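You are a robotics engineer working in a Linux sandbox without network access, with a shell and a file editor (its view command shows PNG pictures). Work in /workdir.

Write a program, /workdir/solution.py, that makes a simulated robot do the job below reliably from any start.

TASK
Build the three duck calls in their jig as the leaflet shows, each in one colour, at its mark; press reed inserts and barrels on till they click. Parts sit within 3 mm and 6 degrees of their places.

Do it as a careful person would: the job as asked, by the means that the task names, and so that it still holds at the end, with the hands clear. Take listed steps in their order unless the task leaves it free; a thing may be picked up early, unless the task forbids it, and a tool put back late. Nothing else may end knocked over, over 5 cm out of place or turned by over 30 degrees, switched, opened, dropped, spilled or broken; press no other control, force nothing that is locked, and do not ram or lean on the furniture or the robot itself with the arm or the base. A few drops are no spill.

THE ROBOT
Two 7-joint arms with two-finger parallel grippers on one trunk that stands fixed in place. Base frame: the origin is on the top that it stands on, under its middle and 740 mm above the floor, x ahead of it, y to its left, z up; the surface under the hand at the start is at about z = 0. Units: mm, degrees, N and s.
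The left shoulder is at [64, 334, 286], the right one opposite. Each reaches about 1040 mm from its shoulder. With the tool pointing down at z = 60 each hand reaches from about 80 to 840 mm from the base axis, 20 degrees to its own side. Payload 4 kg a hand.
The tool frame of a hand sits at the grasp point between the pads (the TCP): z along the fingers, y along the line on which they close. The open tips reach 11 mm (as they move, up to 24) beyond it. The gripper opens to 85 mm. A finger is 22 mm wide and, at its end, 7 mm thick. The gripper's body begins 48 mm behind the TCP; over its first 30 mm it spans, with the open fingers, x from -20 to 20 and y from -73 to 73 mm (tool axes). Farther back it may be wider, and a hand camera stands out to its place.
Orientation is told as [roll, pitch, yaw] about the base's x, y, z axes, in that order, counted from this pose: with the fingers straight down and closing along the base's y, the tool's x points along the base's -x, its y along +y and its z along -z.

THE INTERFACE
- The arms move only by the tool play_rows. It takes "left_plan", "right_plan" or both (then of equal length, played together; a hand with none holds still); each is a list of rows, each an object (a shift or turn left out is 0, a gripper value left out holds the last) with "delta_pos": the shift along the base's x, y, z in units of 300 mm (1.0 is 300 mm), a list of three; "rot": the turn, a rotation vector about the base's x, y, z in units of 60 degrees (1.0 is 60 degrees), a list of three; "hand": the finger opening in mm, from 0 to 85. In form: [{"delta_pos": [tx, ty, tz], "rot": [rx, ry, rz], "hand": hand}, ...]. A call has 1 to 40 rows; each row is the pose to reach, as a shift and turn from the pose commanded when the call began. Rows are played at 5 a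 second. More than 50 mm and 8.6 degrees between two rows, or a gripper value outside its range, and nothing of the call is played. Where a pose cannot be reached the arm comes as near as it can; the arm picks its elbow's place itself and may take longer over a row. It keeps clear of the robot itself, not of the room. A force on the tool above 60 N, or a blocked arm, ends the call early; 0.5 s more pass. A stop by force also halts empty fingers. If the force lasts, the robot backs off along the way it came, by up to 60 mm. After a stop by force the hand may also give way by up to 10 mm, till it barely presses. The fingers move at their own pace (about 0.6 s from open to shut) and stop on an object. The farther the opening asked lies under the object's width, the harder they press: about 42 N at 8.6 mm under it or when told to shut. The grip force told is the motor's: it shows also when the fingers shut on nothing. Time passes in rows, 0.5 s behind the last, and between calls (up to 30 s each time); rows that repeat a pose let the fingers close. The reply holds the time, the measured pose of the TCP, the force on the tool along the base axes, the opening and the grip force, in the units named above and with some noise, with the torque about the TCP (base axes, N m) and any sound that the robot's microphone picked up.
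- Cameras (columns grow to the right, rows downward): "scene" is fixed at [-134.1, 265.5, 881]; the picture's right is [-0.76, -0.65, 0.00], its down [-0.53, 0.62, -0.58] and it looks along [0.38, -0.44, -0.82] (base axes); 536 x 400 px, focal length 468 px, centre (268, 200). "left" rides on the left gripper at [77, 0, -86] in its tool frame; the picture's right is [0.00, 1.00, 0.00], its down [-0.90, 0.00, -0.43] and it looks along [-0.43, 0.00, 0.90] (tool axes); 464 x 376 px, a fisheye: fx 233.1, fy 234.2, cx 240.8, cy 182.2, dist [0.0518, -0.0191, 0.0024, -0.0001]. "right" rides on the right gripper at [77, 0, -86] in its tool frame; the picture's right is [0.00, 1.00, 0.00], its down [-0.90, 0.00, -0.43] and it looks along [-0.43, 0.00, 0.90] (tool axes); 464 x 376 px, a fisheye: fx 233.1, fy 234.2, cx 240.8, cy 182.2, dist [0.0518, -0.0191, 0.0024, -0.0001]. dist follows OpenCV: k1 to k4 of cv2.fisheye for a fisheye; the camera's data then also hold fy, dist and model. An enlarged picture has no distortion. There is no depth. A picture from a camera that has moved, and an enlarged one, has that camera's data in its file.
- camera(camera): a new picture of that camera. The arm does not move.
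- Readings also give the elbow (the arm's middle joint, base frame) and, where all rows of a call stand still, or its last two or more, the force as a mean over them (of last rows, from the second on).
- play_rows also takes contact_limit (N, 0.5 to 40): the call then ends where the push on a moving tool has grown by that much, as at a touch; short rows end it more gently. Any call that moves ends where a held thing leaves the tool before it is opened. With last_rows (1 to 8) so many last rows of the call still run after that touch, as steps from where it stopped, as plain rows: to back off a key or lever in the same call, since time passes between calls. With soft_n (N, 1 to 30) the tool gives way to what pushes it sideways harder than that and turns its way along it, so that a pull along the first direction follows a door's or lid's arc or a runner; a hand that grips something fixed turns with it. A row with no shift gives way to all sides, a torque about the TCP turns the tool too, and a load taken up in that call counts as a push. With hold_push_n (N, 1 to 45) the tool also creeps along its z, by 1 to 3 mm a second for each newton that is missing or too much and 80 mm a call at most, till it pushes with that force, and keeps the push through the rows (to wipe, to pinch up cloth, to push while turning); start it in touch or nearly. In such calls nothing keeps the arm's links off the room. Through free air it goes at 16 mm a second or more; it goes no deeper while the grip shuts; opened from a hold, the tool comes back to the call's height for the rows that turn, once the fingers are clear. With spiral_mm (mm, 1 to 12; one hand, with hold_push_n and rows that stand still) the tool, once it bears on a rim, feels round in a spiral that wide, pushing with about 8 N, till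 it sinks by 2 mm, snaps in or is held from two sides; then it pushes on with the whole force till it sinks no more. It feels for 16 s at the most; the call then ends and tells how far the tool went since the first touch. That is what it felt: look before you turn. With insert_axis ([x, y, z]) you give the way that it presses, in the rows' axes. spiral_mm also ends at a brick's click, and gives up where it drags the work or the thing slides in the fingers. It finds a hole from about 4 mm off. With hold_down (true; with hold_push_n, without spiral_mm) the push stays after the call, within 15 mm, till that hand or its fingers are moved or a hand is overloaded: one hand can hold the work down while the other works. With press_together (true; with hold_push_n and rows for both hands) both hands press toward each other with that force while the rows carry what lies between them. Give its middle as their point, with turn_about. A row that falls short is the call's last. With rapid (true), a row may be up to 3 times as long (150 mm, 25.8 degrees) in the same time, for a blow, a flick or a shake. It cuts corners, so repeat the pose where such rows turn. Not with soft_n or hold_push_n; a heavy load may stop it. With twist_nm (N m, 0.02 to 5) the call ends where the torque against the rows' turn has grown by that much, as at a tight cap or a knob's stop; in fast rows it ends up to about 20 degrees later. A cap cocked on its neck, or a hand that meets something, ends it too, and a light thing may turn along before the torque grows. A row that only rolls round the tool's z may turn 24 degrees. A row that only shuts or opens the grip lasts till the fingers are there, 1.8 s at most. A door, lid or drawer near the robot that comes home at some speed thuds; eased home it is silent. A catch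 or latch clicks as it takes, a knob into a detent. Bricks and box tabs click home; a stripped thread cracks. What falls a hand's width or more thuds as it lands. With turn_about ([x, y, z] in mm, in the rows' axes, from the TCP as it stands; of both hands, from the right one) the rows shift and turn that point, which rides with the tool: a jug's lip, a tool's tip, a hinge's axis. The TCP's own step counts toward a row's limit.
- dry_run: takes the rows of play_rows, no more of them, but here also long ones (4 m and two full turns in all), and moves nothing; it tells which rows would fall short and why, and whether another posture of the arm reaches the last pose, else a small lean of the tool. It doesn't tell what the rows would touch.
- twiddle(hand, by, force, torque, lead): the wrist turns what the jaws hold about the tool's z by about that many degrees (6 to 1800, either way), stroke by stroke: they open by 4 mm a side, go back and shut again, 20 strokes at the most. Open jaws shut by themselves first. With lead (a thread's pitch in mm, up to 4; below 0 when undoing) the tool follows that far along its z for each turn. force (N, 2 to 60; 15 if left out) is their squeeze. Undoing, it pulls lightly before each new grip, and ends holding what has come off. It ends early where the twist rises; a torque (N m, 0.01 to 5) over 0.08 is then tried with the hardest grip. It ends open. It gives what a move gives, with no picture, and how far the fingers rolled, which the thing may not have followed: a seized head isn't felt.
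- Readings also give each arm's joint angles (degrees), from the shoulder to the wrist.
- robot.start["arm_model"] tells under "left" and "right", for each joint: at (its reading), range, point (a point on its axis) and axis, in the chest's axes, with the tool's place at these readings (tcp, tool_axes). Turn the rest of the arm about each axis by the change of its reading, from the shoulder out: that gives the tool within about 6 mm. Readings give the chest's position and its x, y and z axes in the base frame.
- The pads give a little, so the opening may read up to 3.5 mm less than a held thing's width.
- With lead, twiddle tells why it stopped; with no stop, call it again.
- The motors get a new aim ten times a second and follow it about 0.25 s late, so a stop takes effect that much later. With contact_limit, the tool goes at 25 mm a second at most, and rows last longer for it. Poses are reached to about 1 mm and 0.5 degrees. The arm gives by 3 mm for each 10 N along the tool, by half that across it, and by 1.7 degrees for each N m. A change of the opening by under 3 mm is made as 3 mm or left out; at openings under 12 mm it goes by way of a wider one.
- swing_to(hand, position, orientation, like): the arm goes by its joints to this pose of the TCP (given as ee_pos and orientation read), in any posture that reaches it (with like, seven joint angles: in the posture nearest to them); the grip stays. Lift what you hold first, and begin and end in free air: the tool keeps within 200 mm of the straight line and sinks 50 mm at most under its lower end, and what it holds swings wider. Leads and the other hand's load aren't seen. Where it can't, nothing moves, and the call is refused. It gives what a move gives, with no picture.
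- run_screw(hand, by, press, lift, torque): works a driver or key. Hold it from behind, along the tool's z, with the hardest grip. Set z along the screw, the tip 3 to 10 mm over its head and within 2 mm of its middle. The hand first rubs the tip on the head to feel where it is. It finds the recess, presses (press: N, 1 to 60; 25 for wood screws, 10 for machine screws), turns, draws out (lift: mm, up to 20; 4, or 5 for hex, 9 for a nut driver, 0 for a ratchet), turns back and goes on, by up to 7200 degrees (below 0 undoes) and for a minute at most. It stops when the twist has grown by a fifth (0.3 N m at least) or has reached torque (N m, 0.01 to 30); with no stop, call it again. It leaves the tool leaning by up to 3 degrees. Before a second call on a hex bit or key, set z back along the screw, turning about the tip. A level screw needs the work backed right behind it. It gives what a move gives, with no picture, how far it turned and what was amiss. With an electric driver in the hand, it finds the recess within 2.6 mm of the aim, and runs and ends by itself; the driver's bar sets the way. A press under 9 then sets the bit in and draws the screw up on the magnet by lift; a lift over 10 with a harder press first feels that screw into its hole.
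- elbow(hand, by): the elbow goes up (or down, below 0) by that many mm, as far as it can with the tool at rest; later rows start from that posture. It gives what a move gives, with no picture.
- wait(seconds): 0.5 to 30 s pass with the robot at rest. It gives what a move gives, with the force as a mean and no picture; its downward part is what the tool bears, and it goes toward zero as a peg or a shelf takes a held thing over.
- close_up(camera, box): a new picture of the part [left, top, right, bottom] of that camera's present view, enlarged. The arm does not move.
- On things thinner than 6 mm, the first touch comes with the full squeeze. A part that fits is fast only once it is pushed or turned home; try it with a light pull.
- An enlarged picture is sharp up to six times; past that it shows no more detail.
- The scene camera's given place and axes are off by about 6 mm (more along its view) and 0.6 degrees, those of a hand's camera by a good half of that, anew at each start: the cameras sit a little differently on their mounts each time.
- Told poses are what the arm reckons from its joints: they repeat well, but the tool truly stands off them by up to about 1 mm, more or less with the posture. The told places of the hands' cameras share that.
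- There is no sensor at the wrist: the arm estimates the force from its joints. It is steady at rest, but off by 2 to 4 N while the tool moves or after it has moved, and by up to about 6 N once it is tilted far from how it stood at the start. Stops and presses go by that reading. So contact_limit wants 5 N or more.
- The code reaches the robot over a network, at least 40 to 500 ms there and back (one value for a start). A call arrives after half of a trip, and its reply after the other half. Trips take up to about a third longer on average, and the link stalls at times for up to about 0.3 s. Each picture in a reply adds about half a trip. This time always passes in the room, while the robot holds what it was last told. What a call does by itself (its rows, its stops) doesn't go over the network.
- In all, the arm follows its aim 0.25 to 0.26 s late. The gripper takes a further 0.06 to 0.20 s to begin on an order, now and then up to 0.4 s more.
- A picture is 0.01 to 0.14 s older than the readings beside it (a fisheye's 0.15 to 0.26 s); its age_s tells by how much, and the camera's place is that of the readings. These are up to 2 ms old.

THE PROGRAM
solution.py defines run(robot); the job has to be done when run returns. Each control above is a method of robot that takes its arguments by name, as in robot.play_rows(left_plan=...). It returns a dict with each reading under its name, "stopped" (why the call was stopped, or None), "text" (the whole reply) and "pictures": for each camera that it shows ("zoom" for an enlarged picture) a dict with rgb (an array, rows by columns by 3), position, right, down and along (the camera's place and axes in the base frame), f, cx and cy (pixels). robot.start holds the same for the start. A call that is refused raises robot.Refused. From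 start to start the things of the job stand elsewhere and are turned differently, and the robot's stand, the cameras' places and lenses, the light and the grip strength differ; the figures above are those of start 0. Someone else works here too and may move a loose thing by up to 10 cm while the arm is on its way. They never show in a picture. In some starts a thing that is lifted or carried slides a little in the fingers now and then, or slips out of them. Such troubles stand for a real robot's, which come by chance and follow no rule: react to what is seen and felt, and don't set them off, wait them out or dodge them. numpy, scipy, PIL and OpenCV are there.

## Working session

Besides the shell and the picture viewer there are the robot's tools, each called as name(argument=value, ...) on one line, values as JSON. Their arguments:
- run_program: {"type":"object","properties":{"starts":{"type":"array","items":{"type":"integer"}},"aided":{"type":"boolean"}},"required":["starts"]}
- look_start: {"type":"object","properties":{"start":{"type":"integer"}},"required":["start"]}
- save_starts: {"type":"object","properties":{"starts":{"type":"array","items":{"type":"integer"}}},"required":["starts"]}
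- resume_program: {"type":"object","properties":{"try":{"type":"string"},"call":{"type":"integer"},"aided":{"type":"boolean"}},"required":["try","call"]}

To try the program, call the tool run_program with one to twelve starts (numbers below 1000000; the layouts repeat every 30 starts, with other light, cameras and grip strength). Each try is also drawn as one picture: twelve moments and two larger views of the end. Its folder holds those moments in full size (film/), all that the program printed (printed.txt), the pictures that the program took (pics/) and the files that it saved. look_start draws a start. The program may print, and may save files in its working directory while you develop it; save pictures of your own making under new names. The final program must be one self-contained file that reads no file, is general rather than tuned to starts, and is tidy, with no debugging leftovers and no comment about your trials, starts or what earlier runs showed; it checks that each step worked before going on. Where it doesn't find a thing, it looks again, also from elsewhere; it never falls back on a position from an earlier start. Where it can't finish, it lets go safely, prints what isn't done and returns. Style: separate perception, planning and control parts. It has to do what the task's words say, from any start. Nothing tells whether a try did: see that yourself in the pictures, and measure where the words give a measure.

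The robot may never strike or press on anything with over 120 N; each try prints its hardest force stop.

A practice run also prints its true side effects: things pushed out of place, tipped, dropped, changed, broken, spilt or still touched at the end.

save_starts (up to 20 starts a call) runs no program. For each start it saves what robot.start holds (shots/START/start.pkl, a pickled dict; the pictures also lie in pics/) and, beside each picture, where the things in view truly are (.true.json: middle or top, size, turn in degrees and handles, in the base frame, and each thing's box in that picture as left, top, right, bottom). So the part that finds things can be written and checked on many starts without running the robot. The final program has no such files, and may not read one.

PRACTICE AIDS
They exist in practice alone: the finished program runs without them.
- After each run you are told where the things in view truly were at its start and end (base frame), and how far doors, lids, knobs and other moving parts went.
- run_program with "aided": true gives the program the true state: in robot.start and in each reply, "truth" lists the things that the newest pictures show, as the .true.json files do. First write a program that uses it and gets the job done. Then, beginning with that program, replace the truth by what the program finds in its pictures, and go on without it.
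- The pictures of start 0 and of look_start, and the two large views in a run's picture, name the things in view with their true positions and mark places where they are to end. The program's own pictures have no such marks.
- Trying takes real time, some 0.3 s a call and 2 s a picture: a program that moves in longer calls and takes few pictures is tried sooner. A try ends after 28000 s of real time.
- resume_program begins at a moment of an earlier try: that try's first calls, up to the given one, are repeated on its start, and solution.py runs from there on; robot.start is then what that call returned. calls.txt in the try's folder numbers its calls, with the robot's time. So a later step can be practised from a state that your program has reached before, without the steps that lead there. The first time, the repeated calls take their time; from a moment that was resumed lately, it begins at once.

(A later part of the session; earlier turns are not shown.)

```bash
cd /workdir; cat src/a_geometry.py src/b_robot.py src/c_things.py
```

```text
"""Build three duck calls in their jig: bells, brass bands, reed inserts, barrels.

Lengths are in mm, angles in degrees and forces in N. A pose is a 4 x 4 matrix in the base frame;
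most helpers also take stacks of them.
"""
import itertools
from dataclasses import dataclass

import cv2
import numpy as np
from scipy.optimize import least_squares
from scipy.spatial.transform import Rotation

# ======================================================================================
# Geometry
# ======================================================================================

X, Y, Z = np.eye(3)
DOWN = np.diag([-1.0, 1.0, -1.0, 1.0])


def unit(v):
    return v / (np.linalg.norm(v, axis=-1, keepdims=True) + 1e-12)


def wrap(degrees):
    return (np.asarray(degrees) + 180.0) % 360.0 - 180.0


def heading(v):
    return np.degrees(np.arctan2(v[..., 1], v[..., 0]))


def angle_between(a, b):
    return np.degrees(np.arccos(np.clip((unit(a) * unit(b)).sum(-1), -1, 1)))


def shift(v):
    v = np.asarray(v, float)
    pose = np.tile(np.eye(4), v.shape[:-1] + (1, 1))
    pose[..., :3, 3] = v
    return pose


def turn(axis, degrees):
    a = np.radians(np.asarray(degrees, float))[..., None, None]
    k = np.zeros((4, 4))
    k[:3, :3] = np.cross(np.eye(3), axis)
    return np.eye(4) + np.sin(a) * k + (1 - np.cos(a)) * (k @ k)


def twist(rotvec):
    rotvec = np.asarray(rotvec, float)
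    pose = shift(np.zeros_like(rotvec))
    pose[..., :3, :3] = Rotation.from_rotvec(rotvec.reshape(-1, 3), degrees=True).as_matrix().reshape(rotvec.shape + (3,))
    return pose


def rotvec_between(a, b):
    """The turn about the base's axes that takes the axes of pose a to those of pose b."""
    delta = b[..., :3, :3] @ np.swapaxes(a[..., :3, :3], -1, -2)
    return Rotation.from_matrix(delta.reshape(-1, 3, 3)).as_rotvec(degrees=True).reshape(delta.shape[:-1])


def inverse(pose):
    return np.linalg.inv(pose)


def origin(pose):
    return pose[..., :3, 3]


def axis_of(pose):
    return pose[..., :3, 2]


def placed(pose, points):
    return points @ np.swapaxes(pose[..., :3, :3], -1, -2) + pose[..., None, :3, 3]


def local(pose, points):
    return (points - origin(pose)) @ pose[:3, :3]


def moved_to(pose, position):
    pose = pose.copy()
    pose[..., :3, 3] = position
    return pose


def at_height(pose, z):
    return shift((z - origin(pose)[..., 2])[..., None] * Z) @ pose


def blend(a, b, t):
    return moved_to(twist(t * rotvec_between(a, b)) @ a, (1 - t) * origin(a) + t * origin(b))


def tool_pose(position, roll=0.0, pitch=0.0, yaw=0.0):
    return shift(position) @ turn(Z, yaw) @ turn(Y, pitch) @ turn(X, roll) @ DOWN


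def tool_angles(pose):
    return Rotation.from_matrix((pose @ DOWN)[:3, :3]).as_euler("xyz", degrees=True)


def box_distance(points, low, high):
    gap = np.maximum(np.asarray(low) - points, points - np.asarray(high))
    return np.linalg.norm(np.maximum(gap, 0), axis=-1) + np.minimum(gap.max(-1), 0)


def cylinder_distance(points, radius, length):
    across = np.hypot(points[..., 0], points[..., 1]) - radius
    along = np.maximum(-points[..., 2], points[..., 2] - length)
    return np.hypot(np.maximum(across, 0), np.maximum(along, 0)) + np.minimum(np.maximum(across, along), 0)


def rod_distance(points, start, end, radius):
    start, span = np.asarray(start, float), np.subtract(end, start)
    t = np.clip((points - start) @ span / (span @ span), 0, 1)
    return np.linalg.norm(points - start - t[..., None] * span, axis=-1) - radius


# ======================================================================================
# Models: the robot
# ======================================================================================

SIDES = ("left", "right")
PAD_HALF_WIDTH = 11.0
MAST = (((0, 0, -50), (0, 0, 10), 50), ((0, 0, 0), (0, 0, 110), 32), ((-100, 0, 108), (50, 0, 108), 38),
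        ((0, 0, 120), (-160, 0, 720), 22), ((-160, 0, 720), (-110, 0, 840), 70))
BEHIND_FINGERS = np.array([
    (0, -16, -70, 23), (0, 16, -70, 23), (0, 0, -110, 42), (0, 0, -150, 42), (0, 0, -190, 42),
    (0, 0, -230, 44), (0, 0, -270, 50), (77, 0, -103, 22), (52, 0, -118, 12), (-42, 0, -107, 24),
    (56, -30, -156, 23), (56, 0, -156, 23), (56, 30, -156, 23)], float)


def fingertip(opening):
    """How far beyond the TCP the fingers end."""
    swing = np.arcsin((opening / 2 - 4.8) / 57.1)
    return 23.7 - 52.3 * (1 - np.cos(swing))


def hand_spheres(opening):
    """The hand as spheres (x, y, z, radius) in the tool frame."""
    tip, half = fingertip(opening), opening / 2
    finger = [(x, half + 3.5, tip - back, 4) for x in (-7, 0, 7) for back in (4, 13, 22, 31)]
    knuckle = np.array([0, half + 11, tip - 48, 14])
    crank = np.array([0, 47 + 0.07 * opening, -58 - 0.26 * opening, 15])
    finger = np.vstack([finger, knuckle, (knuckle + crank) / 2, crank, (0, half / 2 + 10, -52, 19)])
    return np.vstack([finger, finger * (1, -1, 1, 1), BEHIND_FINGERS])


def rod_spheres(rods):
    """Centres and radii of spheres along rods (start, end, radius)."""
    rows = [(*np.add(start, t * np.subtract(end, start)), radius) for start, end, radius in rods
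            for t in np.linspace(0, 1, int(1.5 * np.linalg.norm(np.subtract(end, start)) / radius) + 2)]
    return np.array(rows)[:, :3], np.array(rows)[:, 3]


class ArmModel:
    """Kinematics of one arm, for stacks of postures."""

    def __init__(self, side, start):
        told = start["arm_model"][side]
        self.side = side
        self.outward = 1.0 if side == "left" else -1.0
        self.limits = np.array(told["range"], float)
        self.points = np.array(told["point"], float) + start["chest position"]
        self.axes = unit(np.array(told["axis"], float))
        self.tool = shift(np.add(told["tcp"], start["chest position"]))
        self.tool[:3, :3] = Rotation.from_matrix(np.transpose(told["tool_axes"])).as_matrix()
        self.points, self.axes, self.tool = self.chain(-np.array(told["at"], float))
        self.shoulder = self.points[1]

    def chain(self, q):
        """The joints' points and axes, and the tool's pose."""
        pose = np.tile(np.eye(4), q.shape[:-1] + (1, 1))
        points, axes = [], []
        for i, (point, axis) in enumerate(zip(self.points, self.axes)):
            points.append(pose[..., :3, :3] @ point + origin(pose))
            axes.append(pose[..., :3, :3] @ axis)
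            joint = turn(axis, q[..., i])
            joint[..., :3, 3] = point - joint[..., :3, :3] @ point
            pose = pose @ joint
        return np.stack(points, -2), np.stack(axes, -2), pose @ self.tool

    def pose(self, q):
        return self.chain(q)[2]

    def follow(self, q, goal, rounds=2):
        """The smallest change of the joints that brings the tool to a nearby goal, as rows do it."""
        for _ in range(rounds):
            points, axes, pose = self.chain(q)
            columns = np.concatenate([np.cross(axes, origin(pose)[..., None, :] - points) / 1000, axes], -1)
            error = np.concatenate([(origin(goal) - origin(pose)) / 1000, np.radians(rotvec_between(pose, goal))], -1)
            gram = np.swapaxes(columns, -1, -2) @ columns + 1e-4 * np.eye(6)
            q = q + np.degrees(columns @ np.linalg.solve(gram, error[..., None]))[..., 0]
        return q

    def track(self, q, path):
        """The postures along paths (paths, steps, 4, 4) that begin at the postures q."""
        postures = []
        for step in range(path.shape[1]):
            q = self.follow(q, path[:, step])
            postures.append(q)
        return np.stack(postures, 1)

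    def solve(self, goal, swivel):
        """The elbow-up posture that reaches each goal with the elbow swung aside by swivel."""
        upper, fore, hand = np.diff([*self.points[[1, 3, 5], 2], self.tool[2, 3]])
        wrist = origin(goal) - hand * axis_of(goal) - self.shoulder
        reach = np.clip(np.linalg.norm(wrist, axis=-1, keepdims=True), upper - fore + 1, upper + fore - 1)
        ahead = unit(wrist)
        aside = unit(np.cross(Z, ahead))
        along = (upper ** 2 - fore ** 2 + reach ** 2) / (2 * reach)
        angle = np.radians(swivel)[..., None]
        raised = np.cos(angle) * np.cross(ahead, aside) + np.sin(angle) * aside
        elbow = along * ahead + np.sqrt(upper ** 2 - along ** 2) * raised
        frame, q = np.tile(np.eye(4), goal.shape[:-2] + (1, 1)), []
        for link, near in ((elbow, heading(wrist)), (wrist - elbow, None), (axis_of(goal), None)):
            link = np.einsum("...ji,...j->...i", frame[..., :3, :3], link)
            spin, bend = heading(link), angle_between(link, Z)
            if near is not None:
                back = np.abs(wrap(spin - near)) > 100
                spin, bend = wrap(spin + 180 * back), np.where(back, -bend, bend)
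            frame = frame @ turn(Z, spin) @ turn(Y, bend)
            q += [spin, bend]
        q.append(heading((inverse(frame) @ goal @ inverse(self.tool))[..., :3, 0]))
        q = np.stack(q, -1) * np.sign(self.axes.sum(1))
        return wrap(self.follow(q, goal, rounds=3))

    def slack(self, q):
        """Degrees left before the nearest joint limit."""
        return np.minimum(q - self.limits[:, 0], self.limits[:, 1] - q).min(-1)

    def link_spheres(self, q):
        """Centres and radii of spheres that cover the upper arm and the forearm."""
        points = self.chain(q)[0]
        shoulder, elbow, wrist = (points[..., i, None, :] for i in (1, 3, 5))
        upper = shoulder + np.linspace(0, 1, 8)[:, None] * (elbow - shoulder)
        fore = elbow + np.linspace(0, 1, 7)[1:, None] * (wrist - elbow)
        return np.concatenate([upper, fore], -2), np.array([72, 62, 54, 52, 52, 54, 60, 68, 56, 50, 48, 48, 52, 58.0])

    def rods(self, q):
        """The whole arm as rods (start, end, radius), its fixed foot first."""
        points, _, pose = self.chain(q)
        foot = self.points[0] * (1, 1, 0)
        return [(foot, foot + self.shoulder[2] * Z, 50), (points[1] - 10 * Z, points[1] + 10 * Z, 70),
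                (points[1], points[3], 62), (points[3], points[5], 60), (points[5], origin(pose) - 60 * axis_of(pose), 90)]


# ======================================================================================
# Models: the things of the job
# ======================================================================================

COLOURS = ("orange", "green", "white")


def circle(centre, radius, count=40):
    """Points and tangents of a level circle."""
    a = np.linspace(0, 2 * np.pi, count, endpoint=False)
    return centre + radius * np.c_[np.cos(a), np.sin(a), 0 * a], np.c_[-np.sin(a), np.cos(a), 0 * a]


def segment(start, end, count):
    """Points and tangents of a straight edge, without its very ends."""
    start, span = np.asarray(start, float), np.subtract(end, start)
    return start + np.linspace(0.08, 0.92, count)[:, None] * span, np.tile(unit(span), (count, 1))


def rectangle(low, high, z, spacing):
    corners = np.array([(low[0], low[1], z), (high[0], low[1], z), (high[0], high[1], z), (low[0], high[1], z)])
    return [segment(a, b, int(np.linalg.norm(b - a) / spacing) + 2) for a, b in zip(corners, np.roll(corners, -1, 0))]


def joined(edges):
    return tuple(np.vstack(part) for part in zip(*edges))


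def lattice(xs, ys, zs):
    return np.stack(np.meshgrid(xs, ys, zs, indexing="ij"), -1).reshape(-1, 3).astype(float)


class Lathe:
    """A body that is round about its z axis, from an outline of (radius, z).

    rims are its sharp circles, cores are circles that show its colour from any side, and
    its sides are round up to round_to.
    """

    def __init__(self, outline, rims, cores, round_to=np.inf):
        self.radii, self.heights = np.array(outline, float).T
        self.radius, self.length = self.radii.max(), self.heights.max()
        self.middle = self.length / 2 * Z
        self.corners = lattice(*[(-self.radius, self.radius)] * 2, (0, self.length))
        self.rims = joined([circle(z * Z, r) for r, z in rims])
        self.core = np.vstack([circle(z * Z, r, 8)[0] for r, z in cores])
        z = np.arange(0.75, min(self.length, round_to), 1.0)
        r, slope = self.radius_at(z), (self.radius_at(z + 0.3) - self.radius_at(z - 0.3)) / 0.6
        self.sides = np.c_[r, z, slope][np.abs(slope) < 0.6].T

    def radius_at(self, z):
        return np.interp(z, self.heights, self.radii)

    def distance(self, points):
        return cylinder_distance(points, self.radius, self.length)

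    def depth(self, points):
        """Roughly how far the points lie inside the body."""
        z = points[..., 2]
        return np.minimum(self.radius_at(z) - np.hypot(points[..., 0], points[..., 1]), np.minimum(z, self.length - z))

    def edges(self, eye):
        """Points and tangents of the rims, and of the sides where the eye's rays graze them."""
        r, z, slope = self.sides
        cosine = (r + slope * (eye[2] - z)) / (np.hypot(eye[0], eye[1]) + 1e-6)
        r, z, slope, cosine = (v[np.abs(cosine) < 0.9] for v in (r, z, slope, cosine))
        edges = [self.rims]
        for sign in (-1, 1):
            a = np.arctan2(eye[1], eye[0]) + sign * np.arccos(cosine)
            radial = np.c_[np.cos(a), np.sin(a), 0 * a]
            edges.append((r[:, None] * radial + z[:, None] * Z, unit(slope[:, None] * radial + Z)))
        return joined(edges)

    def surround(self, poses, eye, margin=3.5):
        """For each pose, four groups of points that are seen just outside the body."""
        axis = axis_of(poses)
        sight = unit(eye - placed(poses, self.middle[None])[:, 0])
        side = unit(np.cross(axis, sight) + 1e-6 * poses[:, :3, 0])
        onward, front = np.cross(sight, side), np.cross(side, axis)
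        front = front * np.where((front * onward).sum(-1, keepdims=True) < 0, -1, 1)
        t, a = np.linspace(0, 1, 5)[:, None, None], np.radians(np.linspace(30, 150, 5))[:, None, None]
        groups = [t * self.length * axis + sign * (self.radius + margin) * side for sign in (-1, 1)]
        groups += [z * axis + np.cos(a) * (self.radius + margin) * side + sign * np.sin(a) * (self.radius * front + margin * onward)
                   for z, sign in ((0, -1), (self.length, 1))]
        return origin(poses)[:, None, None] + np.moveaxis(np.array(groups), 2, 0)


class Slab:
    """A box between two corners, with points of its colour, groups of points around it, and its lines."""

    def __init__(self, low, high, core, around, lines=()):
        self.low, self.high = np.array(low, float), np.array(high, float)
        self.corners = lattice(*zip(low, high))
        self.core, self.around, self.lines = core, np.array(around, float), list(lines)
        self.middle = core.mean(0)

    def distance(self, points):
        return box_distance(points, self.low, self.high)

    def depth(self, points):
        return np.minimum(points - self.low, self.high - points).min(-1)

    def edges(self, eye):
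        """The lines on its top, and the top's borders where they stand against the table."""
        borders = [(p, t) for p, t in rectangle(self.low, self.high, self.high[2], 6) if np.cross(t[0], Z) @ (eye - p[0]) < 0]
        return joined(self.lines + borders)

    def surround(self, poses, _eye):
        return placed(poses, self.around.reshape(-1, 3)).reshape(len(poses), *self.around.shape)


def frame_around(low, high, z):
    return [segment(p[0], p[-1], 6)[0] for p, _ in rectangle(low, high, z, 50)]


@dataclass(frozen=True)
class Kind:
    """One sort of part. Heights are those of its foot, the end that points down in the call."""
    name: str
    shape: Lathe
    grip_floor: float    # the pads stay at least this far from its foot
    grip_width: float
    opening: float       # of the fingers on the way to it and away from it
    entry: float         # height at which it first meets the jig or the call
    home: float          # height at which it ends
    least_score: float   # with which it counts as found
    clicks: bool = False
    keyed: bool = False  # it has to face one way


BELL = Kind("bell", Lathe(
    outline=[(15.6, 0), (15.8, 2), (15.8, 16), (13.9, 22), (12.6, 28), (13, 34), (15, 40), (16, 47), (16, 48), (13, 48),
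             (13, 55), (9.8, 55), (9.8, 72), (8.7, 74)],
    rims=[(15.6, 0), (16, 48), (13, 55), (8.7, 74), (7, 74)],
    cores=[(12, 5), (9, 18), (9, 32), (12, 44), (6.5, 58), (6, 69)]),
    grip_floor=58.4, grip_width=19.4, opening=44, entry=22, home=8, least_score=0.52)
BAND = Kind("band", Lathe(
    outline=[(15.8, 0), (15.8, 14)], rims=[(15.8, 0), (15.8, 14), (14.2, 14)], cores=[(15, 3), (15, 7), (15, 11)]),
    grip_floor=2.4, grip_width=31.4, opening=54, entry=82, home=56, least_score=0.38)
INSERT = Kind("insert", Lathe(
    outline=[(6.5, 0), (6.5, 21), (8, 21), (8, 25), (7.5, 25), (7.5, 70)], rims=[(6.5, 0), (8, 21), (8, 25)],
    cores=[(4, 19), (5.5, 22)], round_to=25),
    grip_floor=23.5, grip_width=15.9, opening=32, entry=82, home=61, least_score=0.3, clicks=True, keyed=True)
BARREL = Kind("barrel", Lathe(
    outline=[(12.7, 0), (13.5, 0.7), (13.4, 7.5), (16, 7.5), (16.5, 14), (16.7, 20), (16.8, 26), (16.7, 32), (16.3, 38),
             (15.9, 44), (15.1, 50), (14.4, 56), (13.8, 62), (13.4, 67), (13.9, 71), (15.4, 75), (15.9, 79), (15.4, 82), (14.3, 85)],
    rims=[(13, 0), (16, 7.5), (14.3, 85)],
    cores=[(10, 4), (13, 14), (13, 28), (12, 44), (10, 62), (12, 80)]),
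    grip_floor=17, grip_width=33.3, opening=55, entry=131, home=63, least_score=0.55, clicks=True)
KINDS = (BELL, BAND, INSERT, BARREL)
REED = lattice((0,), (-2.5, 2.5), (32, 40, 48, 56))  # reed and cork face the insert's -x

SOCKETS = (85.0, 0.0, -85.0)
MARKS = [lattice((-40, -32), (y - 12, y, y + 12), (22,)) for y in SOCKETS]
JIG = Slab((-49.6, -134.6, 0), (33.6, 134.6, 22),
           core=lattice((-42, -20, 5, 26), (-127, -55, -30, 30, 55, 127), (22,)), around=frame_around((-66, -150), (50, 150), 11),
           lines=[line for y in SOCKETS for line in (circle((0, y, 22), 16.4, 48), *rectangle((-44, y - 17), (-28, y + 17), 22, 3))])
SLOTS = (-48.0, 0.0, 48.0)
SLOT_FLOOR = 4.0
BLOCK = Slab((-22.5, -75, 0), (22.5, 75, 20),
             core=lattice((-17, 0, 17), (-70, -24, 24, 70), (20,)), around=frame_around((-28, -80), (28, 80), 20))
LEAFLET_STANCE = turn(Y, 27.5)
LEAFLET = Slab((0, -210, 0), (90, 210, 299), core=lattice((0,), (-205, -195, -180, -60, 60, 180, 195, 205), (4, 14, 80, 150, 220, 290)),
               around=[lattice((-3, -12), (-200, -100, 0, 100, 200), (-2,)),
                       *(lattice((0,), (side * 215, side * 235), (0, 30, 60, 90, 120)) for side in (-1, 1))])


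@dataclass(eq=False)
class Thing:
    name: str
    shape: object
    pose: np.ndarray
    kind: Kind = None
    colour: str = None
    berth: float = 0.0  # room to keep around it

    @property
    def upright(self):
        return axis_of(self.pose)[2] > 0.7

    @property
    def middle(self):
        return placed(self.pose, self.shape.middle[None])[0]

    def distance(self, points):
        return self.shape.distance(local(self.pose, points)) - self.berth
```

```bash
cd /workdir; cat src/d_perception.py
```

```text
# ======================================================================================
# Perception
# ======================================================================================

def log_colour(rgb):
    """Redness, yellowness and brightness, as logarithms."""
    red, green, blue = np.log(rgb + 6.0).transpose(2, 0, 1)
    return np.dstack([red - green, green - blue, 0.3 * red + 0.6 * green + 0.1 * blue])


def over(value, threshold, softness):
    return np.clip(0.5 + (value - threshold) / (2 * softness), 0, 1)


def tint_map(image, tint):
    """How well each pixel of a levelled image matches a tint, from 0 to 1."""
    red, yellow, bright = image.transpose(2, 0, 1)
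    if tint == "green":
        return over(-red, 0.33, 0.08)
    if tint == "orange":
        return over(red - 0.12 * np.minimum(yellow, 1.2), 0.13, 0.06)
    if tint == "white":
        return over(-red, 0.11, 0.04) * over(red, -0.34, 0.06) * over(-yellow, 0.14, 0.06) * over(bright, -1.4, 0.2)
    if tint == "brass":
        return over(yellow, 0.36, 0.2) * over(red, -0.12, 0.06) * over(-red, -0.26, 0.06)
    if tint == "pale":
        return over(-red, 0.05, 0.03) * over(red, -0.16, 0.03) * over(yellow, -0.18, 0.05) * over(bright, 0.0, 0.08)
    if tint == "dark":
        return over(-bright, 0.35, 0.15) * over(red, -0.14, 0.08)
    return np.maximum.reduce([tint_map(image, colour) for colour in COLOURS])


class Camera:
    """A hand's camera: where it sits, and how the table looks to it."""

    def __init__(self, side, start):
        self.lens = start["pictures"][side]
        tool = tool_pose(start[f"{side}_ee_pos"], *start[f"{side}_orientation"])
        self.mount = inverse(tool) @ self.told_pose(self.lens)
        self.correction = np.eye(4)
        self.table = None

    @staticmethod
    def told_pose(picture):
        pose = shift(picture["position"])
        pose[:3, :3] = Rotation.from_matrix(np.transpose([picture[k] for k in ("right", "down", "along")])).as_matrix()
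        return pose

    def box(self, tool, points, border=6):
        """A square part of the fisheye picture that holds the points."""
        x, y, z = local(tool @ self.mount @ self.correction, points).T
        r = np.hypot(x, y) + 1e-9
        angle = np.arctan2(r, z)
        angle = angle * np.polyval([*self.lens["dist"][::-1], 1], angle ** 2)
        pixels = np.c_[self.lens["cx"] + self.lens["f"] * angle * x / r, self.lens["cy"] + self.lens["fy"] * angle * y / r]
        size = np.array(self.lens["rgb"].shape[1::-1])
        half = np.clip(np.ptp(pixels, axis=0).max() / 2 + border, 40, 150)
        centre = np.clip((pixels.min(0) + pixels.max(0)) / 2, half, size - half)
        return np.r_[centre - half, centre + half]

    def learn_table(self, pictures):
        """The commonest hue in pictures from high up is the table's."""
        hues = np.vstack([log_colour(cv2.resize(p["rgb"], (58, 58), interpolation=cv2.INTER_AREA).astype(np.float32))
                          .reshape(-1, 3)[:, :2] for p in pictures])
        counts, *bins = np.histogram2d(*hues.T, bins=(np.arange(0.1, 0.8, 0.02), np.arange(0.1, 1.2, 0.03)))
        peak = np.unravel_index(cv2.GaussianBlur(counts, (0, 0), 1.5).argmax(), counts.shape)
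        hue = np.array([edges[i] for edges, i in zip(bins, peak)])
        for _ in range(3):
            hue = np.median(hues[(np.abs(hues - hue) < (0.08, 0.14)).all(1)], axis=0)
        self.table = hue

    def levelled(self, picture):
        """The picture in log colours relative to the table, whatever its exposure."""
        image = log_colour(cv2.GaussianBlur(picture["rgb"].astype(np.float32), (0, 0), 0.8))
        image[..., :2] -= self.table
        table = (np.abs(image[..., :2]) < (0.06, 0.12)).all(-1)
        image[..., 2] -= np.percentile(image[..., 2][table] if table.mean() > 0.04 else image[..., 2], 65)
        return image


class View:
    """One or more enlarged pictures from one place, joined into one image."""

    def __init__(self, camera, pictures, robot_spheres):
        self.camera, self.robot_spheres = camera, robot_spheres
        self.told = camera.told_pose(pictures[0])
        self.focal = float(np.median([p["f"] for p in pictures])) * (1 if len(pictures) == 1 else 0.8)
        scales = [self.focal / p["f"] for p in pictures]
        lows = np.array([(-p["cx"] * k, -p["cy"] * k) for p, k in zip(pictures, scales)])
        highs = lows + [np.multiply(p["rgb"].shape[1::-1], k) for p, k in zip(pictures, scales)]
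        self.centre = -lows.min(0) - 0.5
        self.size = tuple(int(v) for v in np.round(highs.max(0) - lows.min(0)))
        self.image = np.zeros((*self.size[::-1], 3), np.float32)
        self.filled = np.zeros(self.size[::-1], np.uint8)
        for picture, k, low in sorted(zip(pictures, scales, lows - lows.min(0)), key=lambda item: -item[1]):
            warp = np.c_[k * np.eye(2), low + (k - 1) / 2]
            inside = cv2.warpAffine(np.ones(picture["rgb"].shape[:2], np.uint8), warp, self.size, flags=cv2.INTER_NEAREST)
            tile = cv2.warpAffine(camera.levelled(picture), warp, self.size, borderMode=cv2.BORDER_REPLICATE)
            self.image[inside > 0], self.filled = tile[inside > 0], self.filled | inside
        self.maps = {}

    @property
    def pose(self):
        return self.told @ self.camera.correction

    def project(self, points, pose=None):
        seen = local(self.pose if pose is None else pose, points)
        return self.centre + self.focal * seen[..., :2] / np.maximum(seen[..., 2:], 1.0)

    def read(self, image, pixels):
        """The image's values at the pixels, zero outside."""
        column, row = np.moveaxis(np.clip(np.rint(pixels), -1, self.size).astype(int), -1, 0)
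        inside = (column >= 0) & (row >= 0) & (column < self.size[0]) & (row < self.size[1])
        return image[row * inside, column * inside] * inside

    def tint(self, name):
        if name not in self.maps:
            self.maps[name] = (255 * tint_map(self.image, name)).astype(np.uint8) * self.filled
        return self.maps[name]

    def hidden(self, points, things, margin, steps=30):
        """Which points are hidden by the robot or by the things, each grown by the margin."""
        rays = origin(self.pose) - points
        reach = np.linalg.norm(rays, axis=-1) - 30
        rays = unit(rays)
        centres, radii = self.robot_spheres
        along = rays @ centres.T - (rays * points).sum(-1)[:, None]
        squared = (centres ** 2).sum(-1) - 2 * points @ centres.T + (points ** 2).sum(-1)[:, None]
        nearest = np.clip(along, 0, reach[:, None])
        hidden = (squared - 2 * nearest * along + nearest ** 2 < (radii + margin) ** 2).any(1)
        for thing in things:
            size = np.linalg.norm(placed(thing.pose, thing.shape.corners) - thing.middle, axis=1).max() + margin
            closest = ((thing.middle - points) * rays).sum(-1)
            near = np.flatnonzero(np.linalg.norm(np.cross(thing.middle - points, rays), axis=-1) < size)
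            t = np.clip(closest[near, None] + np.linspace(-size, size, steps), 0, reach[near, None])
            march = local(thing.pose, points[near, None] + t[..., None] * rays[near, None])
            hidden[near] |= thing.shape.depth(march).max(1, initial=-np.inf) > -margin
        return hidden


def showing(views, tint, points):
    """The mean match of the tint over groups of points (..., points, 3), in all the views together."""
    total = seen = 0.0
    for view in views:
        pixels = view.project(points)
        total, seen = total + view.read(view.tint(tint), pixels).mean(-1) / 255, seen + view.read(view.filled, pixels).mean(-1)
    return total / np.maximum(seen, 0.5)


def rate(views, shape, tint, poses, things=()):
    """For each pose, how well the shape shows there: its tint inside and not around it.

    Agreement of several views counts for more; the things may hide it from a view.
    """
    core, middles = placed(poses, shape.core), placed(poses, shape.middle[None])[:, 0]
    total, weight = np.zeros(len(poses)), np.zeros(len(poses))
    for view in views:
        seen = view.read(view.filled, view.project(core)).mean(1)
        index = np.flatnonzero(seen > 0.5)
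        spots, spot_of = np.unique(np.round(middles[index] / 4) * 4, axis=0, return_inverse=True)
        index = index[~view.hidden(spots, things, 4)[spot_of.ravel()]]
        inside = view.read(view.tint(tint), view.project(core[index])).mean(1) / 255 / seen[index]
        pixels = view.project(shape.surround(poses[index], origin(view.pose)))
        around = (view.read(view.tint(tint), pixels) / 255 + 0.4 * (1 - view.read(view.filled, pixels))).mean(2)
        total[index] += seen[index] ** 3 * inside * (1 - (around.mean(1) + around.max(1)) / 2)
        weight[index] += seen[index] ** 3
    return total / (weight + (0.5 if len(views) > 1 else 0.01))


def search(rating, shape, seeds, spread, keep=4):
    """The best distinct poses near the seeds, as (score, pose); spread is in mm and in degrees."""
    scores = np.concatenate([np.zeros(0), *(rating(seeds[i:i + 8000]) for i in range(0, len(seeds), 8000))])
    middles, best = placed(seeds, shape.middle[None])[:, 0], []
    while len(best) < keep and scores.max(initial=0) > 0.05:
        best.append(seeds[scores.argmax()])
        scores[np.linalg.norm(middles - middles[scores.argmax()], axis=1) < 25] = 0
    if not best:
        return []
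    best, random = np.array(best), np.random.default_rng(0)
    for scale in (1, 1, 0.6, 0.35, 0.2):
        steps = random.normal(size=(80, 3)) * scale
        steps[0] = 0
        pivot = shift(placed(best, shape.middle[None]))
        trials = pivot @ shift(steps * (spread[0], spread[0], 0)) @ turn(Z, steps[:, 2] * spread[1]) @ inverse(pivot) @ best[:, None]
        scores = rating(trials.reshape(-1, 4, 4)).reshape(len(best), -1)
        best = trials[np.arange(len(best)), scores.argmax(1)]
    return sorted(zip(scores.max(1), best), key=lambda found: -found[0])


def seed_poses(views, shape, tint, stances, spots):
    """The stances, with the shape's middle over those spots at which some view shows the tint."""
    seeds = []
    for stance in stances:
        middle = placed(stance, shape.middle[None])[0]
        probes = spots[:, None] + placed(stance, shape.core[::len(shape.core) // 6 + 1]) - middle * (1, 1, 0)
        likely = np.zeros(len(spots), bool)
        for view in views:
            likely |= view.read(view.tint(tint), view.project(probes)).mean(1) > 110
        seeds.append(shift(spots[likely] - middle * (1, 1, 0)) @ stance)
    return np.concatenate(seeds)


@dataclass
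class Match:
    """Edges of a model (points, in its own frame) and where they were found in one view."""
    view: View
    points: np.ndarray
    pixels: np.ndarray
    normals: np.ndarray

    def errors(self, pose, camera=None):
        return ((self.view.project(placed(pose, self.points), camera) - self.pixels) * self.normals).sum(1)


def visible_edges(view, thing, others):
    """A match whose pixels are where the view should show the thing's edges."""
    points, tangents = thing.shape.edges(local(thing.pose, origin(view.pose)))
    world = placed(thing.pose, points)
    pixels = view.project(world)
    along = unit(view.project(placed(thing.pose, points + 0.1 * tangents)) - pixels)
    keep = np.all([view.read(view.filled, pixels + step) for step in ((5, 5), (-5, -5))], axis=0)
    keep &= ~view.hidden(world, others, 1.5 if others else 3, 40)
    towards = unit(local(thing.pose, origin(view.pose)) - points)
    keep &= thing.shape.depth(points[:, None] + np.geomspace(0.5, 90, 40)[:, None] * towards[:, None]).max(1) < 0.25
    return Match(view, points[keep], pixels[keep], along[keep][:, ::-1] * (1, -1))


def edge_profiles(match, reach):
    """How sharply the image changes across each edge point, every half pixel out to the reach."""
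    across = np.arange(-reach - 0.5, reach + 0.6, 0.5)[None, :, None] * match.normals[:, None]
    profile = 0
    for slide in (-1.5, 0, 1.5):
        where = (match.pixels[:, None] + slide * match.normals[:, None, ::-1] * (1, -1) + across).astype(np.float32)
        profile = profile + cv2.remap(match.view.image, where[..., 0], where[..., 1], cv2.INTER_LINEAR) / 3
    rgb = np.exp(profile @ ((0.7, -0.3, -0.3), (0.1, 0.1, -0.9), (1, 1, 1))) * (0.65, 0.6, 0.35)
    level = np.linalg.norm(rgb.mean(1, keepdims=True), axis=2)
    return np.linalg.norm(rgb[:, 2:] - rgb[:, :-2], axis=2) / (level + 0.08)


def found_edges(match, reach):
    """The match with its pixels moved to the sharpest edge within reach; points without one are left out."""
    sharpness = edge_profiles(match, reach)
    offsets = np.arange(-reach, reach + 0.1, 0.5)
    rows = np.arange(len(sharpness))
    peak = np.clip(np.argmax(sharpness * np.exp(-0.5 * (offsets / reach) ** 2), 1), 1, len(offsets) - 2)
    before, top, after = (sharpness[rows, peak + i] for i in (-1, 0, 1))
    offset = offsets[peak] + 0.25 * (before - after) / np.minimum(before - 2 * top + after, -1e-6)
    keep = (top > 0.022) & (top >= before) & (top >= after)
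    return Match(match.view, match.points[keep], (match.pixels + offset[:, None] * match.normals)[keep], match.normals[keep])


def fit(views, thing, spread, others=(), frame=None):
    """Move a thing till its edges lie on those in the views.

    spread tells how far it may be off: three shifts and three turns, in the frame (the base's axes
    at its middle, if none). Returns its pose, the share of its edges that were found, and the matches.
    """
    frame = shift(thing.middle) if frame is None else frame
    spread = np.asarray(spread, float)
    free = np.eye(6)[spread > 0] * spread
    random = np.random.default_rng(0)

    def pose_at(x):
        step = x @ free
        return frame @ shift(step[:3]) @ twist(step[3:]) @ inverse(frame) @ thing.pose

    def expected(x):
        trial = Thing(thing.name, thing.shape, pose_at(x))
        return [match for match in (visible_edges(view, trial, others) for view in views) if len(match.points) > 8]

    def errors(x, matches):
        return np.concatenate([match.errors(pose_at(x)) for match in matches])

    x = np.zeros(len(free))
    for scale in (1.0, 0.3):
        matches = expected(x)
        if not matches:
            return thing.pose, 0.0, []
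        slopes = np.array([errors(x + 0.05 * step, matches) for step in np.eye(len(x))]) / 0.05
        reach = int(np.clip(2.5 * scale * np.linalg.norm(slopes, axis=0).max(), 4, 70))
        sharpness = np.vstack([edge_profiles(match, reach) for match in matches])
        sharpness = sharpness / (sharpness + 0.07)
        elite, width = np.zeros((1, len(x))), scale
        for _ in range(5):
            trials = elite[random.integers(len(elite), size=1500)] + random.normal(size=(1500, len(x))) * width
            trials[:len(elite)] = elite
            blurred = cv2.GaussianBlur(sharpness, (0, 1), max(1.0, 0.25 * reach * width / scale))
            columns = np.clip(np.rint(2 * (trials @ slopes + reach)), 0, 4 * reach).astype(int)
            merit = blurred[np.arange(len(blurred)), columns].mean(1) - 0.002 * ((x + trials) ** 2).sum(1)
            elite, width = trials[np.argsort(-merit)[:40]], width * 0.5
        x = x + elite[0]
    for reach in (3, 2):
        wanted = expected(x)
        matches = [found_edges(match, reach) for match in wanted]
        if sum(len(match.points) for match in matches) < 12:
            return thing.pose, 0.0, []
        x = least_squares(lambda x: np.r_[errors(x, matches), np.repeat(x * 0.35, 16)], x, loss="soft_l1", f_scale=0.5, max_nfev=8).x
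    return pose_at(x), (np.abs(errors(x, matches)) < 1).sum() / sum(len(match.points) for match in wanted), matches


def calibrate(camera, jig, views):
    """Set a camera's correction so that its views of the jig agree; returns the jig's pose and the misfit."""
    matches = [match for view in views for match in fit([view], jig, (6, 6, 4, 0.5, 0.5, 1.2))[2]]
    if len(matches) < 2:
        return jig.pose, np.inf
    spread = np.array([20, 20, 0.2, 0.15, 0.15, 3, 3, 3, 3, 0.4, 0.4, 0.4])

    def unpacked(x):
        return jig.pose @ shift(x[:3]) @ twist(x[3:6]), shift(x[6:9]) @ twist(x[9:])

    def errors(x):
        pose, correction = unpacked(x)
        return np.concatenate([*(match.errors(pose, match.view.told @ correction) for match in matches), np.repeat(x / spread * 0.3, 25)])

    solution = least_squares(errors, np.zeros(12), loss="soft_l1", f_scale=0.7)
    pose, camera.correction = unpacked(solution.x)
    note("calibrated", solution.x, origin(pose), heading(pose[:3, 0]))
    return pose, float(np.median(np.abs(solution.fun[:-300])))


def facing_score(views, colour, poses):
    """For each pose of an insert: its colour should show on its round back, and not on its reed."""
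    score = 0.0
    for view in views:
        towards = unit(np.einsum("nji,nj->ni", poses[:, :3, :3], origin(view.pose) - origin(poses)))
        score = score + towards[:, 0] * (showing([view], colour, placed(poses, REED)) - 0.5) * (colour != "white")
    return score


def table_spots(spacing):
    return lattice(np.arange(-220, 780, spacing), np.arange(-720, 720, spacing), (0,))


def stances(kind, lying):
    """The poses in which a part can rest on the table, at the origin."""
    if not lying:
        return np.eye(4)[None]
    return shift(kind.shape.radius * Z) @ turn(Z, np.arange(0, 180, 20.0)) @ turn(Y, 90)


def end_for_end(part):
    pivot = shift(part.middle)
    return pivot @ turn(Z, 180) @ inverse(pivot) @ part.pose


def best_order(scores):
    """The colours for three places, from a score for each place (rows) and colour (columns)."""
    order = max(itertools.permutations(range(3)), key=lambda order: scores[range(3), order].sum())
    return [COLOURS[i] for i in order]


class Scene:
    """What is known of the table."""

    def __init__(self):
        self.leaflet = self.jig = self.block = None
        self.parts = [Thing(f"{colour} {kind.name}", kind.shape, None, kind, colour)
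                      for kind in KINDS for colour in (("brass",) * 3 if kind is BAND else COLOURS)]
        self.calls = {colour: [] for colour in COLOURS}
        self.sockets = {}

    @property
    def things(self):
        return [thing for thing in (self.leaflet, self.jig, self.block, *self.parts) if thing and thing.pose is not None]

    @property
    def loose(self):
        return [part for part in self.parts if not any(part in call for call in self.calls.values())]

    def around(self, thing):
        return [other for other in self.things if other is not thing]

    def home(self, kind, colour):
        return self.jig.pose @ shift((0, self.sockets[colour], kind.home))

    def find_leaflet(self, views):
        def rating(poses):
            around = showing(views, "white", LEAFLET.surround(poses, None))
            return showing(views, "white", placed(poses, LEAFLET.core)) * (1 - (around.mean(1) + around.max(1)) / 2)

        spots = lattice(np.arange(250, 800, 16), np.arange(-500, 500, 24), (0,))
        seeds = (shift(spots)[:, None] @ turn(Z, np.arange(-30, 31, 6.0)) @ LEAFLET_STANCE).reshape(-1, 4, 4)
        for score, pose in search(rating, LEAFLET, seeds, (10, 2.5), keep=20)[:1]:
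            note("leaflet", score, origin(pose))
            if score > 0.45:
                self.leaflet = Thing("leaflet", LEAFLET, pose, berth=8)

    def find_jig(self, views):
        def rating(poses):
            marks = showing(views, "any", placed(poses, np.vstack(MARKS)))
            return (rate(views, JIG, "dark", poses, self.things) + marks) / 2

        seeds = seed_poses(views, JIG, "dark", turn(Z, np.arange(0, 360, 12.0)), table_spots(12))
        for score, pose in search(rating, JIG, seeds, (6, 4))[:1]:
            note("jig", score, origin(pose))
            if score > 0.45:
                self.jig = Thing("jig", JIG, pose)
                marks = placed(pose, np.vstack(MARKS)).reshape(3, -1, 3)
                self.sockets = dict(zip(best_order(np.transpose([showing(views, c, marks) for c in COLOURS])), SOCKETS))

    def find_inserts(self, views, cover):
        """The block, the colour in each of its slots, and the side that the reeds face."""
        wanted = {part.colour: part for part in self.loose if part.kind is INSERT}
        seeds = seed_poses(views, BLOCK, "pale", turn(Z, np.arange(0, 180, 12.0)), table_spots(8))
        found = search(lambda poses: rate(views, BLOCK, "pale", poses, cover), BLOCK, seeds, (4, 4))
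        if not found or found[0][0] < 0.45:
            return
        self.block = block = Thing("reed block", BLOCK, found[0][1])
        block.pose = fit(views, block, (2, 2, 0, 0, 0, 1.5), cover)[0]
        slots = block.pose @ shift(np.outer(SLOTS, Y) + SLOT_FLOOR * Z)
        scores = np.transpose([showing(views, colour, placed(slots, INSERT.shape.core)) for colour in COLOURS])
        present = [(slot, colour) for slot, row, colour in zip(slots, scores, best_order(scores))
                   if colour in wanted and row[COLOURS.index(colour)] > 0.2]
        sides = turn(Z, (0.0, 180.0))
        facing = sum((facing_score(views, colour, slot @ sides) for slot, colour in present), np.zeros(2))
        note("block", found[0][0], scores, facing)
        for slot, colour in present:
            wanted[colour].pose = slot @ sides[facing.argmax()]

    def find_parts(self, views):
        """Find all loose parts anew; those that don't show are left without a pose."""
        for part in self.loose:
            part.pose = None
        self.block = None
        cover = self.things
        self.find_inserts(views, cover)
        candidates = []
        for kind, colour in dict.fromkeys((part.kind, part.colour) for part in self.loose if part.kind is not INSERT):
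            lying = kind is BARREL
            seeds = seed_poses(views, kind.shape, colour, stances(kind, lying), table_spots(8 if lying else 5))
            seeds = seeds[self.jig.distance(placed(seeds, kind.shape.middle[None])[:, 0] * (1, 1, 0)) > 8]
            found = search(lambda poses: rate(views, kind.shape, colour, poses, cover), kind.shape, seeds, (3, 7 * lying), keep=6)
            note(kind.name, colour, np.array([score for score, _ in found]))
            candidates += [(score, kind, colour, pose) for score, pose in found if score > kind.least_score]
        for _, kind, colour, pose in sorted(candidates, key=lambda candidate: -candidate[0]):
            part = next((p for p in self.loose if p.kind is kind and p.colour == colour and p.pose is None), None)
            middle = placed(pose, kind.shape.middle[None])
            if part and all(thing.distance(middle)[0] > 2 for thing in self.things):
                part.pose = pose
        for part in self.loose:
            if part.pose is not None and not part.upright:
                self.settle(views, part)

    def settle(self, views, part):
        """Fit a resting part's edges, a lying one either way round. Returns the share of them found."""
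        others, spread = self.around(part), (2, 2, 0, 0, 0, 0 if part.upright else 2.5)
        if not part.upright:
            trials = [Thing(part.name, part.shape, pose) for pose in (part.pose, end_for_end(part))]
            shares = [sum(fit([view], trial, spread, others)[1] for view in views) for trial in trials]
            note("ends", part.name, np.array(shares))
            part.pose = trials[int(np.argmax(shares))].pose
        part.pose, share, _ = fit(views, part, spread, others)
        note("settle", share, part.middle)
        return share

    def find_near(self, view, part):
        """Look for a part close to where it was, and update its pose. Returns whether it shows there."""
        if part.kind is INSERT:
            return self.find_slot_near(view, part)
        seeds = shift(lattice(*[np.arange(-15, 16, 2.5)] * 2, (0,))) @ part.pose
        found = search(lambda poses: rate([view], part.shape, part.colour, poses), part.shape, seeds, (1.5, 0 if part.upright else 4), 1)
        note("near", part.name, [(round(float(score), 2), origin(pose) - origin(part.pose)) for score, pose in found])
        if not found or found[0][0] < 0.3:
            return False
        part.pose = found[0][1]
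        return self.settle([view], part) > 0.35

    def find_slot_near(self, view, part):
        block = self.block
        seeds = shift(lattice(*[np.arange(-15, 16, 3)] * 2, (0,))) @ block.pose
        found = search(lambda poses: rate([view], BLOCK, "pale", poses), BLOCK, seeds, (2, 2), 1)
        if not found or found[0][0] < 0.3:
            return False
        pose, share, _ = fit([view], Thing(block.name, BLOCK, found[0][1]), (2.5, 2.5, 0, 0, 0, 2), self.around(block))
        note("near block", found[0][0], share, origin(pose) - origin(block.pose), rotvec_between(block.pose, pose))
        if share < 0.35:
            return False
        for insert in self.loose:
            if insert.kind is INSERT and insert.pose is not None:
                insert.pose = pose @ inverse(block.pose) @ insert.pose
        block.pose = pose
        fitted, share, _ = fit([view], part, (0.5, 0.5, 0, 0, 0, 0), self.around(part))
        colour = showing([view], part.colour, placed(part.pose, part.shape.core))
        note("near insert", share, colour, origin(fitted) - origin(part.pose))
        part.pose = fitted
        return colour > 0.15
```

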